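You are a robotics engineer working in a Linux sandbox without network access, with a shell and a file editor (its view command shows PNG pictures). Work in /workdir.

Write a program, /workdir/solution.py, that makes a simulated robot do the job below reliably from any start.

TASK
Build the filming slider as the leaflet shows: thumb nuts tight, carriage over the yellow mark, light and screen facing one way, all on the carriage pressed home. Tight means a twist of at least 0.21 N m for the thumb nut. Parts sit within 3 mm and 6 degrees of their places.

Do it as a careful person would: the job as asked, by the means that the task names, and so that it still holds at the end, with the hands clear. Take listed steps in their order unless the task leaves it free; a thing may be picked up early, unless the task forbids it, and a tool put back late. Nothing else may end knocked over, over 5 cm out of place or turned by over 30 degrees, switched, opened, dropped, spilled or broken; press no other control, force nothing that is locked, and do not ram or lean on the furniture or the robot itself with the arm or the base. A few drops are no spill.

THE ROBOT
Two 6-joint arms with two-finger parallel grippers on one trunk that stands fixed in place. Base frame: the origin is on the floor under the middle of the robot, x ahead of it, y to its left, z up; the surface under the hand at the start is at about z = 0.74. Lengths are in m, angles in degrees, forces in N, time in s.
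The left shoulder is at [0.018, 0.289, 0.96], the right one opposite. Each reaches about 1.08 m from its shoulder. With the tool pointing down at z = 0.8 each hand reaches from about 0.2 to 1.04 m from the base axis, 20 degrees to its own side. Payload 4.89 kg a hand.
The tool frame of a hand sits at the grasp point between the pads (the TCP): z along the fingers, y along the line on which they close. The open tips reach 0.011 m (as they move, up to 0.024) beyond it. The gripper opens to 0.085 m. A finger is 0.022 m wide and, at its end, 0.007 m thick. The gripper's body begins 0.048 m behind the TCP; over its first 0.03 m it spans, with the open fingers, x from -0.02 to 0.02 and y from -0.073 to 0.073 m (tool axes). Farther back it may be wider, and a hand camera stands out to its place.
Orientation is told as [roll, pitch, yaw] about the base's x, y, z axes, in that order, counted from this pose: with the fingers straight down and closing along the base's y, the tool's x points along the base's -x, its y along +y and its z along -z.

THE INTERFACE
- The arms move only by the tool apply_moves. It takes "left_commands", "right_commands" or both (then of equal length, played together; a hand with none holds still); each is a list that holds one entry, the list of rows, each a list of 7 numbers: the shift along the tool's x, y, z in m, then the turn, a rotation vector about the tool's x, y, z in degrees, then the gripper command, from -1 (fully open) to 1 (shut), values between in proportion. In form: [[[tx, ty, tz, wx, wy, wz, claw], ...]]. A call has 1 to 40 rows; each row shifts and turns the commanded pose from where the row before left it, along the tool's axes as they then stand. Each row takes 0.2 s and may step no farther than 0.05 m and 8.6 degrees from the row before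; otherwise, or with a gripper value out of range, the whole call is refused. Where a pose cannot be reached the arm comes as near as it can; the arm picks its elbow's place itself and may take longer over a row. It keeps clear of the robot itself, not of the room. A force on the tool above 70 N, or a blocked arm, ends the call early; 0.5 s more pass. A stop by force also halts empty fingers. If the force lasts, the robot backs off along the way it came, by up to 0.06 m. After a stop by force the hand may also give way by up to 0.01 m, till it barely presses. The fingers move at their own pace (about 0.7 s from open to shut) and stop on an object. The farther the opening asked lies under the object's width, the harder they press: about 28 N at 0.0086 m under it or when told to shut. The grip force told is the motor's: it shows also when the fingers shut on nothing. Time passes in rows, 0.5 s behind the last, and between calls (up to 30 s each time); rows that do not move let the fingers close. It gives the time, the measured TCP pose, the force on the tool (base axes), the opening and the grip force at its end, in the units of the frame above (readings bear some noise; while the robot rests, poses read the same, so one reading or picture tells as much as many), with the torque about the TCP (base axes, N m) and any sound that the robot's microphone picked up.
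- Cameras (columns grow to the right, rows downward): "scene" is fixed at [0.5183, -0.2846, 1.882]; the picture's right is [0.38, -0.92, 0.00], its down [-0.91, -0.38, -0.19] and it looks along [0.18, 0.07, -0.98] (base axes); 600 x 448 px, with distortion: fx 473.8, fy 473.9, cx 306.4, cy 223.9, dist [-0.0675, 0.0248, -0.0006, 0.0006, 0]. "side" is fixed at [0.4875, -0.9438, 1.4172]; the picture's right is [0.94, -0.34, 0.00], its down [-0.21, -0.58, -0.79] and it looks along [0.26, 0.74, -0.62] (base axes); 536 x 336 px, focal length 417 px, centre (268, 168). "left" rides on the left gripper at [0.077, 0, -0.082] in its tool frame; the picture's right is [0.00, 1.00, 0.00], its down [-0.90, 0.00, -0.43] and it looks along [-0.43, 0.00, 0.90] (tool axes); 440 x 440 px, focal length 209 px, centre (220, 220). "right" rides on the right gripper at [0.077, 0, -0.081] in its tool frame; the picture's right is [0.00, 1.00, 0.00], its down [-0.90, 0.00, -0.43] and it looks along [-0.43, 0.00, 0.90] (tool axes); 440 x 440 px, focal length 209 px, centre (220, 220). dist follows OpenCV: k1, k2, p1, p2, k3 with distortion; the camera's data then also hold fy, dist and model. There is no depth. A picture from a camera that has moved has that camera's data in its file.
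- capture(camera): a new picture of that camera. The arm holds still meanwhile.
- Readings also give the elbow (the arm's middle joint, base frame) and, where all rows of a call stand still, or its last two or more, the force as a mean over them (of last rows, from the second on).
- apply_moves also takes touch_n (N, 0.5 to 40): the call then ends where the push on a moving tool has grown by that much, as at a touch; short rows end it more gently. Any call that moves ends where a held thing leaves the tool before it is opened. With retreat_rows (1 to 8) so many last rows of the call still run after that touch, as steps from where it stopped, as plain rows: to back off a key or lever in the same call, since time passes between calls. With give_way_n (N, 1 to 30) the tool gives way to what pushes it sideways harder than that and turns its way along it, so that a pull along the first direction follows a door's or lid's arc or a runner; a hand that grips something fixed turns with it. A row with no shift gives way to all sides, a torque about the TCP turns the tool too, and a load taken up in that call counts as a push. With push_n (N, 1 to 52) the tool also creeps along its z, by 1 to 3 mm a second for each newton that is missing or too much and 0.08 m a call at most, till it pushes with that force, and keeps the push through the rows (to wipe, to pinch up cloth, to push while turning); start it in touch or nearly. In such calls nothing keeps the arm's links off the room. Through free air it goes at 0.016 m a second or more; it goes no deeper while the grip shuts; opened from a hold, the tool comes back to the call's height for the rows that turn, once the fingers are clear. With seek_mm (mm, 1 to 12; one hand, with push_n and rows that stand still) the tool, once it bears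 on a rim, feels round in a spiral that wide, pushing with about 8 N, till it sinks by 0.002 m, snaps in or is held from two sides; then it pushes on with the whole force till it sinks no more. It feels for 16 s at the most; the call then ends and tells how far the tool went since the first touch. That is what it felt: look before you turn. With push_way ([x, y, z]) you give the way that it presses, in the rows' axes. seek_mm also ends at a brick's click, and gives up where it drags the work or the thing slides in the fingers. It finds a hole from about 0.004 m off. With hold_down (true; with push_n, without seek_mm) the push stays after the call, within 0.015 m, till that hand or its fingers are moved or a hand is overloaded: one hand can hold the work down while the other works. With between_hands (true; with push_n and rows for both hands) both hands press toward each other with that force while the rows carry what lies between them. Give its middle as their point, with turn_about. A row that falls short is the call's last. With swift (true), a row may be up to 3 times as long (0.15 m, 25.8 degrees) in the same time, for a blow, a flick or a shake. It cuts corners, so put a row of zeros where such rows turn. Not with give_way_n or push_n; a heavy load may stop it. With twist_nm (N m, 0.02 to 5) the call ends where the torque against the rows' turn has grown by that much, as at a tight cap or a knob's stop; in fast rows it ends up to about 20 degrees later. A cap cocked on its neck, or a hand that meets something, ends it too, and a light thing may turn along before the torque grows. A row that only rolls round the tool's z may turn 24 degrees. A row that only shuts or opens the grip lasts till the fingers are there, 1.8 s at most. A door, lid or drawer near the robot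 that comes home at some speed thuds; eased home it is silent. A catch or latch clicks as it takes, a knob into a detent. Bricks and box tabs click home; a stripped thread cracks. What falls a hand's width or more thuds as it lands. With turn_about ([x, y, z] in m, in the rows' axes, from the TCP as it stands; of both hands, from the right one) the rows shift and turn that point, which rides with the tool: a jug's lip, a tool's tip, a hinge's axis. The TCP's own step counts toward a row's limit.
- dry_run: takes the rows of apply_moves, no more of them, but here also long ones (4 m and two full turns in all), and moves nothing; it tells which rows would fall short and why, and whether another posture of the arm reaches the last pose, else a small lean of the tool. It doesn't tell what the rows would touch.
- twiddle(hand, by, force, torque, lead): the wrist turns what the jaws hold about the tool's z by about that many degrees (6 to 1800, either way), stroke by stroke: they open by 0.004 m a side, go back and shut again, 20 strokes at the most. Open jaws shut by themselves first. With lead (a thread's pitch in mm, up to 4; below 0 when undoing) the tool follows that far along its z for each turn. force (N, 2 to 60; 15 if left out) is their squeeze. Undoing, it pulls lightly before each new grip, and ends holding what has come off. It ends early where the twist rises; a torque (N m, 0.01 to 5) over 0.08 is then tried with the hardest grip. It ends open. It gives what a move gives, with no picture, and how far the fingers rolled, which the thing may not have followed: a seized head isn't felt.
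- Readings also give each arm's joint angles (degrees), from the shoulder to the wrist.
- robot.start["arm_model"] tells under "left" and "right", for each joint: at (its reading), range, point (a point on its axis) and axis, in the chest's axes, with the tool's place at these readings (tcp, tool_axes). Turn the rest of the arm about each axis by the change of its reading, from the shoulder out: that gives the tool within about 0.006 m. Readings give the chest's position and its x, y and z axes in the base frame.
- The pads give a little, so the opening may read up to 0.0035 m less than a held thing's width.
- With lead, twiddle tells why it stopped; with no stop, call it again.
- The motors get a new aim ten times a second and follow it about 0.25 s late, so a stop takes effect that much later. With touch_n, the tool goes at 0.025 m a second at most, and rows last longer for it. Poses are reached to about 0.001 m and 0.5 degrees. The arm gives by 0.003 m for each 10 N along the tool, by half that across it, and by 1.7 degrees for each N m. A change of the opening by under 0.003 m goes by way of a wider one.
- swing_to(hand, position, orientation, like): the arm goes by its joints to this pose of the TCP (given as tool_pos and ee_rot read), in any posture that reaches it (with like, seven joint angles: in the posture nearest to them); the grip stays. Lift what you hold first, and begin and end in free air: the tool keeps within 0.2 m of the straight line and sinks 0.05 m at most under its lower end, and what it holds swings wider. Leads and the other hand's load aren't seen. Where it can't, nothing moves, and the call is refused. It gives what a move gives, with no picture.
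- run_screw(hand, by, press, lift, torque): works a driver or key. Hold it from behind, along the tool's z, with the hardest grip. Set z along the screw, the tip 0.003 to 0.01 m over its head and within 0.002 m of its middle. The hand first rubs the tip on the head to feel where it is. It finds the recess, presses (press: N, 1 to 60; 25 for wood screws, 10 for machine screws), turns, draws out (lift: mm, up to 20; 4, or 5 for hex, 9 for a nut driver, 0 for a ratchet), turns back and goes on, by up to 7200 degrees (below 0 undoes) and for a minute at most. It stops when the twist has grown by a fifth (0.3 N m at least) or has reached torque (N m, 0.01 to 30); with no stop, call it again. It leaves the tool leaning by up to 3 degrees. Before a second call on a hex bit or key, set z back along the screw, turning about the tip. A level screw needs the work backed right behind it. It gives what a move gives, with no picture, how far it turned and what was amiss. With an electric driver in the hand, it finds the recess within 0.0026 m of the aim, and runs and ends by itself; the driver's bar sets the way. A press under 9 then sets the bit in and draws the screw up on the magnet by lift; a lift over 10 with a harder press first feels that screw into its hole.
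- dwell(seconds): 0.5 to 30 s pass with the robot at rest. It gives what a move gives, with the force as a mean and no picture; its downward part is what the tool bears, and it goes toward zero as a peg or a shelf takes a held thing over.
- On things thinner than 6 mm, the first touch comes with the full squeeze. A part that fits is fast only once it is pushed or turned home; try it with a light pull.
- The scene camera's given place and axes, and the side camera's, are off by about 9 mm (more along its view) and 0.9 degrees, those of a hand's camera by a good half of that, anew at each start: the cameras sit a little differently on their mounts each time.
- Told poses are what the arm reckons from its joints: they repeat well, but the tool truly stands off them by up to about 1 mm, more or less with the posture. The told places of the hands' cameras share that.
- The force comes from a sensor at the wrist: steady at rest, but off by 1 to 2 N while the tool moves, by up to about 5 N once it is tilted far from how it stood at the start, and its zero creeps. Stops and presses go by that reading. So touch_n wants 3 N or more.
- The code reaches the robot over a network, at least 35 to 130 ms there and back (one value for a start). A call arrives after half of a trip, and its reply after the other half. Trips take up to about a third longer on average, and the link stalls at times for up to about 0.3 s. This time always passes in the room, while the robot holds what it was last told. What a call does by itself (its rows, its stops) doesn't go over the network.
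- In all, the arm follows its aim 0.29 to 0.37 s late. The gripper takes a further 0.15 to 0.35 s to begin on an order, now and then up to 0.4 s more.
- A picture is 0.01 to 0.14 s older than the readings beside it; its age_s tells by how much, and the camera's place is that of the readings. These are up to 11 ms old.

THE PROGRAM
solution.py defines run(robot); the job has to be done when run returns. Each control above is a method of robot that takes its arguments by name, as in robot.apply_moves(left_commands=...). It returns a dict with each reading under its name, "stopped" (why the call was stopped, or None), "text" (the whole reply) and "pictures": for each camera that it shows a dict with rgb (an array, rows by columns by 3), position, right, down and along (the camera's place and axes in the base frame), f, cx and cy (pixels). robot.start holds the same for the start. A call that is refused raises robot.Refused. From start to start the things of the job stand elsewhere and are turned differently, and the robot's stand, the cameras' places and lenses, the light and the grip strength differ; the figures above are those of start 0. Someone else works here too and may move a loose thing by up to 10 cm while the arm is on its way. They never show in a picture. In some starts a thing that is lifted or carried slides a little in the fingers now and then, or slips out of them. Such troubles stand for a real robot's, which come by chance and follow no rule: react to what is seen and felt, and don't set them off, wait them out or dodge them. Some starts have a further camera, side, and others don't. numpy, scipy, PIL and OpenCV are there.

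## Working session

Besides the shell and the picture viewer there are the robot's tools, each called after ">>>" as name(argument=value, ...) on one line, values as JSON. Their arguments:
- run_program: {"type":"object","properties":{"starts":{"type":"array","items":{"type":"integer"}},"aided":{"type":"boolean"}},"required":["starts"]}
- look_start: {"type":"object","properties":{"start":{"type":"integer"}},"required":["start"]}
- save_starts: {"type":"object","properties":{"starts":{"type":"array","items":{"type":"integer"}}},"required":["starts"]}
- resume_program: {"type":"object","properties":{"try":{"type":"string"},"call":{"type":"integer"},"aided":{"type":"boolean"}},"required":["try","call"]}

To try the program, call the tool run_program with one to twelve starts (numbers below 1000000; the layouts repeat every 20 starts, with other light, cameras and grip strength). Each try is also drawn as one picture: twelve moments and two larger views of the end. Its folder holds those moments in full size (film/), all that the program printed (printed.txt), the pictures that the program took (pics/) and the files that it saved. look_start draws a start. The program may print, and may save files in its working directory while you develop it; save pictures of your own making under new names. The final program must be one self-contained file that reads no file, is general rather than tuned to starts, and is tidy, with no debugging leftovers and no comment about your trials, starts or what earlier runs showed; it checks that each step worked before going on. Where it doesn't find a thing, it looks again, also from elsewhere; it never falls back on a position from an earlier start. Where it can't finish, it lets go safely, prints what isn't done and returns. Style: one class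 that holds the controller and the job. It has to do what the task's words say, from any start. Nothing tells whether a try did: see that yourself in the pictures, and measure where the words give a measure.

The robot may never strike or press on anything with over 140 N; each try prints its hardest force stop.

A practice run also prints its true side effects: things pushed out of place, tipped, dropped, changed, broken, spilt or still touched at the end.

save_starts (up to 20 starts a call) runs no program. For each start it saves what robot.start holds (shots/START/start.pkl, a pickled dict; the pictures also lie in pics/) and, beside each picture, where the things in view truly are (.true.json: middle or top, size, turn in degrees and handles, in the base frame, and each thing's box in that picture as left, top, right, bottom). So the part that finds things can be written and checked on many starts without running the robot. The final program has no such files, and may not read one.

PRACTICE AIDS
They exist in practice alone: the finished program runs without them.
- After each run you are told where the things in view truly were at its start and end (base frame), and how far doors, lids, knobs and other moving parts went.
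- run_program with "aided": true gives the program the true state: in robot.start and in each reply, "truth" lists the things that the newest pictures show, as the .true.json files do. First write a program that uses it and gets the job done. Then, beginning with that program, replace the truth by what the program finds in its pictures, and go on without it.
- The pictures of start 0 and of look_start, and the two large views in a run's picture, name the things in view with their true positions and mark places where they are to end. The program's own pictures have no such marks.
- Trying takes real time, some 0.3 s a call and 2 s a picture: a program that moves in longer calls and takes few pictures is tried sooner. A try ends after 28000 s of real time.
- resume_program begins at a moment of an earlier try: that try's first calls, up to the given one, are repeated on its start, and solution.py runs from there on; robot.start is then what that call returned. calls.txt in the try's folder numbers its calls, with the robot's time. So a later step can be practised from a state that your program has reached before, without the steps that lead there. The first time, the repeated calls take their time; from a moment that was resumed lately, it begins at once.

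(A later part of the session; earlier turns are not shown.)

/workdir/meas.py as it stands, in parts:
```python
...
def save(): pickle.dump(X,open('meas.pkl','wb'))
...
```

View /workdir/v/r.png

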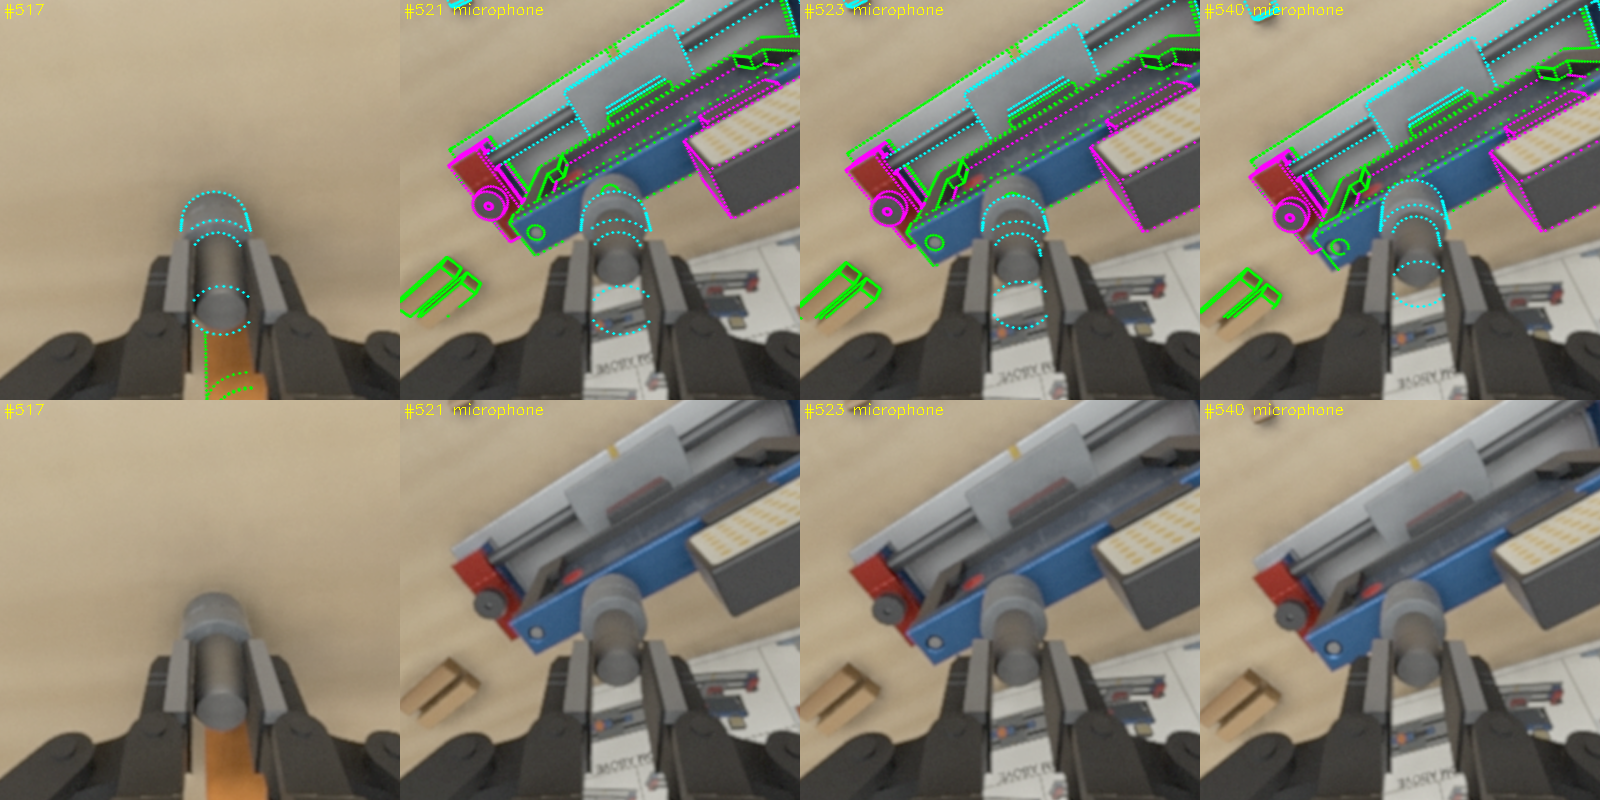

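```bash
cd /workdir && L=runs/023_start0/log.txt; n=$(grep -n "no clear way" $L | head -1 | cut -d: -f1); sed -n "$((n-22)),$((n+6))p" $L | cut -c1-170; sed -n "$n,\$p" $L | grep "STEP\|RELAY\|final\|REGRIP\|regripped"; echo ======; L=runs/023_start10/log.txt; n=$(grep -n "STEP light" $L | head -1 | cut -d: -f1); sed -n "$n,\$p" $L | grep -v "^   \|^review\|^found\|^match\|^gauge\|^bed \|^near"| cut -c1-170 | head -64;  grep -h "final\|REGRIP\|regripped\|^tight" runs/023*/log.txt | cut -c1-220
```

```text
   #438 look left 
sight light 0.3997 (0.8107 159)
   #439 1187.8 apply l 6  (0.9236 0.0885 0.8291) F (0.3 -0.5 -0.7) T (-0.01 0.01 0.01) w 0.0328 0 
   #440 look left 
sight light 0.3873 (0.8077 173)
   #441 1189.2 apply l 1  (0.9237 0.0887 0.8247) F (0.3 -0.4 -0.6) T (-0.01 0 0.01) w 0.0328 0.1 
   #442 1191.2 apply l 6 {'touch_n': 7} (0.9228 0.0884 0.798) F (0.5 -0.3 -0.6) T (-0.02 0.02 0) w 0.0328 0 
   #443 1192.3 apply l 1  (0.9227 0.0884 0.7979) F (0.6 -0.5 -0.7) T (-0.01 0.04 -0.01) w 0.0328 0 
   #444 1194.1 apply l 2  (0.9235 0.0886 0.7972) F (0.4 -0.8 -1) T (0.04 0.02 0.01) w 0.022 27.9 
   #445 look left 
match (0.7214 145)
grasped 0.022 [-0.22 -0.34 -0.00 | -0.00 -0.00 0.29] [0.15 -0.22 0.68 | -0.00 -0.00 0.47]
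   #446 1196.1 apply l 5  (0.923 0.0891 0.8325) F (0.5 -0.3 -2) T (-0.09 0.02 -0.02) w 0.022 27.5 
   #447 1200.1 apply l 15  (0.8865 -0.0814 0.847) F (0 -0.4 -1.1) T (0 -0.02 0.03) w 0.022 27.7 
   #448 look left 
hold 0.8969 [0.02 0.03 0.03 | -0.01 0.01 0.01]
   #449 1202.7 apply l 8  (0.8909 -0.0841 0.8221) F (0.1 -0.6 -1.6) T (-0.01 -0.03 0.01) w 0.022 27.5 
   #450 1204.2 apply l 3  (0.8899 -0.0846 0.8175) F (-0.2 -0.7 -0.9) T (0.04 -0.04 0.03) w 0.022 27.9 
   #451 1210.1 apply l 27 {'touch_n': 3.5} (0.8897 -0.0832 0.7973) F (0.3 -1.1 0) T (0 0.03 -0.01) w 0.022 27.9 stopped in row 26 (left hand): the force on the tool chang
put down [0.80 0.81 0.16 | 0.25 -0.11 0.11]
   #452 1211.9 apply l 2  (0.8897 -0.0832 0.7973) F (0.3 -0.7 -0.7) T (0.03 0.01 0.01) w 0.0328 0.1 
   #453 1213.5 apply l 4  (0.8899 -0.0836 0.834) F (0.2 -0.8 -0.8) T (0 0 0) w 0.0332 0 
MISHAP no clear way for the left hand
CHECKPOINT 453
   #454 1215.4 apply l 2  (0.8899 -0.0836 0.8343) F (0 -0.6 -1.1) T (-0.03 -0.03 0.02) w 0.044 0.1 
   #455 1218.4 apply l 11  (0.8768 -0.0758 0.9138) F (0.1 -0.3 -1.2) T (-0.08 -0.02 0.01) w 0.044 0 
   #456 1220.3 apply l 2  (0.8767 -0.0759 0.9138) F (-0.2 -0.6 -1) T (-0.02 -0.05 0.04) w 0.0853 0 
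   #457 1221.5 apply r 2  (0.4178 -0.6594 1.04) F (0.8 0 -0.2) T (-0.01 0.15 0.01) w 0.0848 0 
   #458 1226.8 apply l 22  (0.6839 0.1802 0.9666) F (-0.4 -0.2 -0.9) T (-0.01 -0.06 0.02) w 0.0853 0.1 
STEP light right (-90.14 2.886e-14 3.809e-13) 11.06
STEP microphone left (20 22 1.471e-13) 26.1
STEP windscreen left (-20 22 1.769e-13) 31.33
final -0.0006163 (1 1) (0.7975 0.7362 0.6177 0.9514 0.9023 0.8393 0.8643 0.8306 0.8252 0.9579 0.9985 0.8194 0.6361 0.8288 0.9329 0.7675 0.8317)
======
STEP light right (65.21 3.489e-13 1.066e-12) 3.47
sight light 0.407 (0.8699 188)
facing 0.5295
sight light 0.6271 (0.991 151)
sight light 0.6741 (0.9864 134)
grasped 0.0221 [-0.27 -0.04 -0.00 | 0.00 -0.00 -0.70] [-0.53 -0.31 0.70 | -0.30 0.20 -0.52]
hold 0.7734 [-0.02 -0.03 -0.01 | 0.01 -0.00 -0.02]
hold 0.7873 [-0.02 -0.05 -0.06 | 0.03 -0.01 -0.04]
hold 0.7896 [-0.18 -0.07 0.17 | 0.08 -0.49 -0.09]
tower [1.38 -0.02 30.60 | 0.12 -0.02 -0.10]
support [-0.07 0.02 -0.00 | 0.00 0.01 -0.03] (0.9113 125)
hover [1.35 -0.52 28.88 | -0.10 0.00 0.41]
hold 0.7999 [-0.02 -0.00 -0.02 | 0.01 -0.00 -0.02]
hold 0.8019 [-0.01 -0.01 -0.10 | 0.01 -0.00 -0.03]
tower [1.15 -0.25 30.75 | 0.25 0.04 -0.00]
support [0.00 -0.08 0.03 | 0.00 -0.05 -0.12] (0.8143 123)
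hover [-1.20 0.34 19.66 | -0.07 -0.01 -0.20]
down [-0.11 0.08 12.16 | -0.17 -0.01 -0.20] ()
pressed False 7.1 [-0.88 0.33 11.96 | -0.07 0.19 -0.20] ()
felt False 7.1 [-0.88 0.33 11.96 | -0.07 0.19 -0.20] ()
hold 0.7615 [-0.02 -0.01 -0.02 | 0.01 -0.01 -0.02]
hold 0.7684 [-0.01 -0.01 -0.12 | 0.02 -0.00 -0.04]
hold 0.7896 [-0.14 -0.03 0.11 | 0.05 -0.50 -0.14]
tower [0.55 -0.23 30.66 | 0.24 0.03 -0.13]
support [0.03 -0.04 0.00 | 0.00 -0.00 -0.11] (0.8705 123)
hover [0.56 -0.09 19.13 | -0.07 0.02 -0.05]
down [0.20 0.31 11.93 | -0.17 0.01 -0.05] ()
pressed False 7 [-0.58 0.45 11.73 | -0.07 0.22 -0.05] ()
felt False 9.8 [1.00 2.24 11.62 | 0.22 0.42 0.25] ()
hold 0.6302 [0.00 -0.00 -0.01 | -0.01 -0.00 -0.01]
hold 0.6337 [0.02 -0.01 -0.06 | -0.01 0.00 -0.03]
hold 0.6602 [0.32 -0.01 -0.27 | -0.05 -0.19 -0.11]
tower [0.29 -0.16 30.65 | 0.22 0.02 -0.20]
support [0.02 -0.09 0.01 | 0.00 -0.01 -0.22] (0.7777 123)
hover [-0.27 0.28 19.54 | 0.04 -0.39 -0.19]
down [0.30 0.52 12.44 | 0.13 0.12 0.10] ()
pressed False 8.8 [-0.88 0.59 11.85 | 0.23 0.42 0.10] ()
felt False 7.7 [-1.81 1.53 11.44 | 0.13 0.11 -0.30] ()
hold 0.6399 [0.02 0.00 0.01 | -0.00 0.00 -0.01]
hold 0.6446 [0.02 -0.00 0.05 | -0.01 0.00 -0.04]
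hold 0.6755 [0.39 -0.01 -0.26 | -0.05 0.00 -0.15]
tower [0.35 -0.08 30.66 | 0.10 0.01 -0.12]
support [0.03 -0.08 0.02 | -0.00 -0.02 0.09] (0.7282 123)
hover [-0.71 0.15 19.34 | 0.34 -0.07 -0.12]
down [-0.25 -0.16 12.14 | -0.36 0.02 -0.13] ()
pressed False 10.4 [-1.19 0.27 11.64 | -0.17 0.42 -0.03] ()
felt False 7.3 [-2.34 1.02 11.03 | -0.17 0.22 -0.63] ()
MISHAP the light does not go on
CHECKPOINT 474
hold 0.4522 [-0.00 -0.06 0.00 | 0.01 -0.00 -0.02]
hold 0.919 [-0.00 -0.12 4.64 | 0.04 0.04 -0.08]
SLID 0.12
put down [-0.47 0.03 0.97 | -0.35 -0.03 -0.05]
STEP light right (64.64 -1.161e-12 -3.143e-14) 3.465
sight light 0.4312 (0.891 188)
facing 0.5106
sight light 0.6301 (0.9898 151)
sight light 0.6649 (0.9832 133)
grasped 0.0221 [-0.30 -0.12 0.00 | 0.00 -0.00 -0.06] [-0.73 -0.08 0.16 | -0.10 -0.20 0.04]
hold 0.7766 [-0.01 -0.05 -0.02 | 0.01 -0.01 -0.02]
hold 0.7798 [-0.00 -0.09 -0.12 | 0.03 -0.00 -0.04]
hold 0.7658 [0.08 -0.14 -0.12 | 0.12 -0.27 -0.10]
tower [0.40 -0.08 30.56 | 0.05 -0.00 -0.27]
support [0.00 0.04 -0.02 | -0.00 0.02 -0.12] (0.6915 134)
tight the twist at the wrist rose to the torque asked for -0.0006575
tight the twist at the wrist rose to the torque asked for -0.0004818
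final -0.0006163 (1 1) (0.7975 0.7362 0.6177 0.9514 0.9023 0.8393 0.8643 0.8306 0.8252 0.9579 0.9985 0.8194 0.6361 0.8288 0.9329 0.7675 0.8317)
tight the twist at the wrist rose to the torque asked for -0.0003096
tight the twist at the wrist rose to the torque asked for 0.001129
REGRIP riser right (6.042 52.5 0) (1 0 52.5 3) 3.08
regripped 0 6.9
final 0.001706 (1 1) (0.75 0.6546 0.5431 0.9673 0.8643 0.7447 0.7592 0.8183 0.8452 0.9276 0.9994 0.7535 0.433 0.805 0.8928 0.8197 0.7876)
REGRIP riser right (5.147 52.16 -0.02271) (1 0 52.5 3) 3.08
regripped 0 4.6
final 0.001549 (1 1) (0.6689 0.6461 0.6 0.9411 0.9212 0.7724 0.7841 0.7357 0.8882 0.8894 0.9849 0.7754 0.5989 0.8298 0.8085 0.7325 0.6686)
REGRIP riser right (5.258 52.31 -0.08046) (1 0 52.5 3) 3.08
regripped 0 3.7
final 0.0005285 (1 1) (0.7528 0.5019 0.5259 0.9518 0.818 0.7527 0.7674 0.7941 0.8529 0.7936 0.946 0.758 0.3132 0.9184 0.8175 0.666 0.5724)
tight the twist at the wrist rose to the torque asked for -8.058e-05
tight the twist at the wrist rose to the torque asked for 0.002208
REGRIP riser right (-4.81 -52.5 0) (1 0 307.5 3) 3.08
regripped 0 5.3
final -0.001236 (1 1) (0.7038 0.4409 0.416 0.9386 0.7832 0.7429 0.7383 0.811 0.5386 0.9486 0.9209 0.7309 0.4088 0.8043 0.8545 0.7647 0.6837)
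tight the twist at the wrist rose to the torque asked for 0.0001029
tight the twist at the wrist rose to the torque asked for 0.001092
```

```bash
cd /workdir && L=runs/023_start10/log.txt; n=$(grep -n "STEP light" $L | head -1 | cut -d: -f1); sed -n "$n,+50p" $L | grep "^   " | cut -c1-170;  n=$(grep -n "STEP light" $L | tail -1 | cut -d: -f1); sed -n "$n,+58p" $L | cut -c1-170 | tail -42
```

```text
   #404 1145.6 apply l 22  (0.4213 0.6611 1.042) F (0.2 -0.3 -0.6) T (0.05 0.03 -0.02) w 0.0851 0 
   #405 1152.0 apply r 28  (0.4311 0.1801 0.9428) F (-0.7 -0.2 0.6) T (0.02 -0.09 0) w 0.0851 0 
   #406 look right 
   #407 1156.5 apply r 16  (0.4568 0.1697 0.8856) F (0 0 0.6) T (-0.01 0.01 0.01) w 0.0851 0.1 
   #408 look right 
   #409 1158.8 apply r 7  (0.4574 0.1703 0.8245) F (-0.1 0.4 0.3) T (-0.07 -0.01 0.01) w 0.0336 0.1 
   #410 look right 
   #411 1160.0 apply r 1  (0.4583 0.1716 0.8196) F (-0.2 -0.1 0.6) T (0 -0.02 0.02) w 0.0336 0 
   #412 1162.0 apply r 6 {'touch_n': 7} (0.4576 0.1712 0.7901) F (-0.3 0 0.4) T (-0.02 -0.04 0.01) w 0.0336 0 
   #413 1163.0 apply r 1  (0.4577 0.1712 0.7902) F (0 0.2 0.5) T (-0.05 0 0) w 0.0336 0.1 
   #414 1164.6 apply r 2  (0.458 0.1714 0.7902) F (-0.3 0.2 0.4) T (-0.05 -0.03 0.01) w 0.0221 29.3 
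   #415 look right 
   #416 1166.6 apply r 5  (0.4585 0.1718 0.8258) F (-0.1 0.1 -0.2) T (-0.02 -0.02 0) w 0.0221 29.3 
   #417 1170.3 apply r 14  (0.603 0.0277 1.006) F (-0.2 0.2 -0.3) T (-0.04 -0.02 -0.01) w 0.0221 28.9 
   #418 1172.0 apply r 5  (0.6015 0.0279 0.9947) F (0.2 0.3 -0.1) T (-0.07 0.04 0.01) w 0.0221 29 
   #419 look right 
   #420 1174.7 apply r 4  (0.6022 0.0301 0.9857) F (-0.1 0 -0.2) T (-0.02 -0.02 0.03) w 0.0221 28.6 
   #421 look right 
   #422 1176.7 apply r 3  (0.6021 0.0291 0.9821) F (-0.4 -0.2 -0.2) T (0.02 -0.06 0.02) w 0.0221 29 
   #423 1180.0 apply r 30 {'touch_n': 3.5} (0.6022 0.029 0.9782) F (-0.2 -0.1 1.5) T (-0.02 -0.04 0.01) w 0.0221 28.2 stopped in row 13 (right hand): the force on the too
   #424 1181.3 apply r 3  (0.6022 0.029 0.9782) F (0 -0.1 1) T (-0.03 0 0) w 0.0221 28.6 
   #425 1182.7 apply r 3  (0.6022 0.0291 0.9781) F (0.1 0.2 3.1) T (0 0.02 0.01) w 0.0221 28.7 
   #426 1184.1 apply r 3  (0.6022 0.0291 0.9781) F (0 -0.2 3.1) T (0.04 0 0) w 0.0221 29.1 
   #427 1185.5 apply r 3  (0.6022 0.0292 0.978) F (-0.1 0.2 5.3) T (0.03 0.02 0.01) w 0.0221 28.7 
   #428 1186.9 apply r 3  (0.6022 0.0292 0.978) F (-0.3 0.3 5.1) T (0 -0.01 0) w 0.0221 28.7 
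   #429 1188.3 apply r 3  (0.6023 0.0296 0.978) F (-0.2 0.5 6.9) T (0.04 0.04 0.02) w 0.0221 29 
grasped 0.0221 [-0.30 -0.12 0.00 | 0.00 -0.00 -0.06] [-0.73 -0.08 0.16 | -0.10 -0.20 0.04]
   #511 1379.4 apply r 5  (0.4579 0.1713 0.826) F (-0.2 0.4 -0.2) T (-0.07 -0.04 -0.01) w 0.0221 29.2 
   #512 1383.1 apply r 14  (0.6043 0.0279 1.007) F (-0.1 0.7 0.2) T (-0.11 -0.03 0.01) w 0.0221 29 
   #513 1384.9 apply r 5  (0.6023 0.0282 0.9959) F (-0.2 0.6 0.2) T (-0.11 -0.04 0.01) w 0.0221 28.8 
   #514 look right 
hold 0.7766 [-0.01 -0.05 -0.02 | 0.01 -0.01 -0.02]
hold 0.7798 [-0.00 -0.09 -0.12 | 0.03 -0.00 -0.04]
hold 0.7658 [0.08 -0.14 -0.12 | 0.12 -0.27 -0.10]
bed [-0.00 1.47 -0.21 | 0.18 0.01 -0.06] (0.8081 240)
tower [0.40 -0.08 30.56 | 0.05 -0.00 -0.27]
support [0.00 0.04 -0.02 | -0.00 0.02 -0.12] (0.6915 134)
gauge 0.7994
hover [-0.63 -0.61 29.63 | 0.09 -0.13 0.88]
   #515 1387.6 apply r 5  (0.6037 0.0266 0.9857) F (0 0.9 0) T (-0.14 0 0.02) w 0.0221 29.1 
   #516 look right 
hold 0.77 [-0.01 -0.06 -0.02 | -0.00 -0.00 -0.01]
hold 0.7742 [0.00 -0.09 -0.11 | 0.00 -0.00 -0.03]
hold 0.7872 [0.08 -0.13 -0.09 | 0.04 -0.33 -0.05]
bed [-0.08 0.02 -0.23 | 0.14 -0.02 0.02] (0.8398 236)
tower [0.57 -0.08 30.57 | 0.11 -0.06 -0.27]
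support [-0.03 0.05 -0.01 | 0.00 0.03 -0.20] (0.6715 122)
gauge 0.7785
hover [0.70 0.28 19.45 | -0.24 0.36 0.16]
   #517 1390.0 apply r 3  (0.603 0.0275 0.9821) F (0 0.5 -0.1) T (-0.08 -0.02 0.01) w 0.0221 29.3 
near [0.10 -0.06 15.84 | 0.06 -0.04 -0.34]
   #518 1393.0 apply r 29 {'touch_n': 3.5} (0.603 0.0277 0.9788) F (-0.5 0 1.1) T (-0.03 -0.07 0.02) w 0.0221 28.9 stopped in row 12 (right hand): the force on the tool c
down [-0.10 -0.06 12.54 | 0.06 -0.04 -0.34] ()
   #519 1394.4 apply r 3  (0.603 0.0277 0.9788) F (-0.5 0.2 0.9) T (-0.06 -0.06 0) w 0.0221 28.1 
   #520 1395.8 apply r 3  (0.603 0.028 0.9779) F (-0.5 1.6 1.4) T (-0.04 -0.05 0) w 0.0221 28.5 
   #521 1397.1 apply r 3  (0.603 0.028 0.9779) F (-0.4 1.5 1) T (-0.03 -0.03 0.01) w 0.0221 28.9 
   #522 1398.5 apply r 3  (0.603 0.0282 0.9773) F (-0.1 1.5 1.9) T (0.03 0 0.01) w 0.0221 29.5 
   #523 1399.9 apply r 3  (0.6039 0.0274 0.9757) F (-0.1 1.2 -0.1) T (-0.03 -0.01 0.02) w 0.0221 28.7 
   #524 1401.3 apply r 3  (0.6039 0.0276 0.976) F (-0.3 1.1 -0.2) T (-0.05 -0.02 0) w 0.0221 29.2 
   #525 1402.7 apply r 3  (0.6035 0.0277 0.975) F (-0.2 1.5 0.6) T (-0.03 -0.02 0.02) w 0.0221 29.3 
   #526 1404.1 apply r 3  (0.6035 0.0277 0.9749) F (-0.2 1.2 0.6) T (-0.03 -0.02 0.01) w 0.0221 28.9 
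   #527 1405.5 apply r 3  (0.6035 0.0277 0.9749) F (-0.2 1.4 0.2) T (-0.06 -0.02 0.01) w 0.0221 28.3 
   #528 1406.9 apply r 3  (0.6037 0.0279 0.9738) F (0 1.2 0.5) T (-0.04 0.01 0.01) w 0.0221 28.8 
pressed False 0.6 [-0.33 0.64 7.54 | 0.06 0.06 -0.34] ()
   #529 1410.4 apply r 13 {'touch_n': 3.5} (0.6034 0.0277 0.9681) F (-0.4 1.8 2.1) T (-0.08 -0.03 0.02) w 0.0221 29 
down [-0.16 0.29 1.84 | 0.06 0.06 -0.34] ()
   #530 1411.8 apply r 3  (0.6034 0.0278 0.9678) F (-0.3 1.3 3.5) T (-0.1 -0.03 0.02) w 0.0221 28.3 
   #531 1413.2 apply r 3  (0.6035 0.0275 0.9671) F (-0.6 3 2.8) T (-0.02 0.15 -0.02) w 0.0221 28.7 
```

```bash
cd /workdir && python3 rec.py 023_start10 410 415 421 516 half=130 c=220,205 N=500 cols=4 && cp v/r.png v/r1.png && python3 rec.py 023_start10 410 415 421 516 half=130 c=220,205 N=500 cols=4 raw=1 && python3 -c "
from PIL import Image
a,b=Image.open('/workdir/v/r1.png'),Image.open('/workdir/v/r.png')
c=Image.new('RGB',(a.width,a.height*2)); c.paste(a,(0,0)); c.paste(b,(0,a.height)); c.save('/workdir/v/r.png')"; for f in runs/0{17,23}*/log.txt; do echo $f $(awk '/STEP light/{p=1} p&&/^(down|placed|grasped)/{print} /STEP micro/{p=0}' $f | tr -d '[]|' | awk '{ if($1=="down") printf " | down %s %s %s", $2,$3,$4; else if ($1=="placed") printf " | placed %s %s %s r %s %s %s", $3,$4,$5,$6,$7,$8}') $(grep "STEP light" $f | head -1 | cut -c11-24); done
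```

```text
runs/017_start0/log.txt
runs/017_start1/log.txt | down -0.33 0.12 1.73 | placed -0.20 -1.19 -0.06 r -1.04 0.65 -0.20 left (42.28 3
runs/017_start13/log.txt | down 0.49 -0.05 1.47 | placed -0.36 0.36 0.16 r 0.43 0.74 -0.38 right (-76.08
runs/017_start17/log.txt | down 0.62 0.31 2.69 | placed 0.20 0.34 -0.78 r 0.11 0.50 0.38 left (-81.05
runs/017_start4/log.txt
runs/017_start5/log.txt | down -0.06 0.11 2.26 | placed 0.23 0.42 0.14 r 0.14 -0.94 0.72 right (51.89
runs/017_start6/log.txt | down 0.37 0.02 2.14 | placed 0.13 -0.10 -0.35 r 0.16 0.42 0.22 left (-9.032
runs/017_start9/log.txt
runs/023_start0/log.txt | down -0.66 -0.58 2.15 | placed -0.43 0.55 0.24 r 0.30 -0.66 0.69 right (-90.14
runs/023_start10/log.txt | down -0.11 0.08 12.16 | down 0.20 0.31 11.93 | down 0.30 0.52 12.44 | down -0.25 -0.16 12.14 | down -0.10 -0.06 12.54 | down -0.16 0.29 1.84 | placed -0.22 1.15 -0.15 r 0.80 -0.64 -0.08 right (65.21
runs/023_start13/log.txt | down -0.19 0.25 2.17 | placed -0.16 -0.06 0.17 r -0.06 -0.57 0.03 right (103.8
runs/023_start14/log.txt | down -0.25 0.15 2.22 | placed -0.13 -1.20 0.08 r -1.45 0.73 0.35 left (-67 1.3
```

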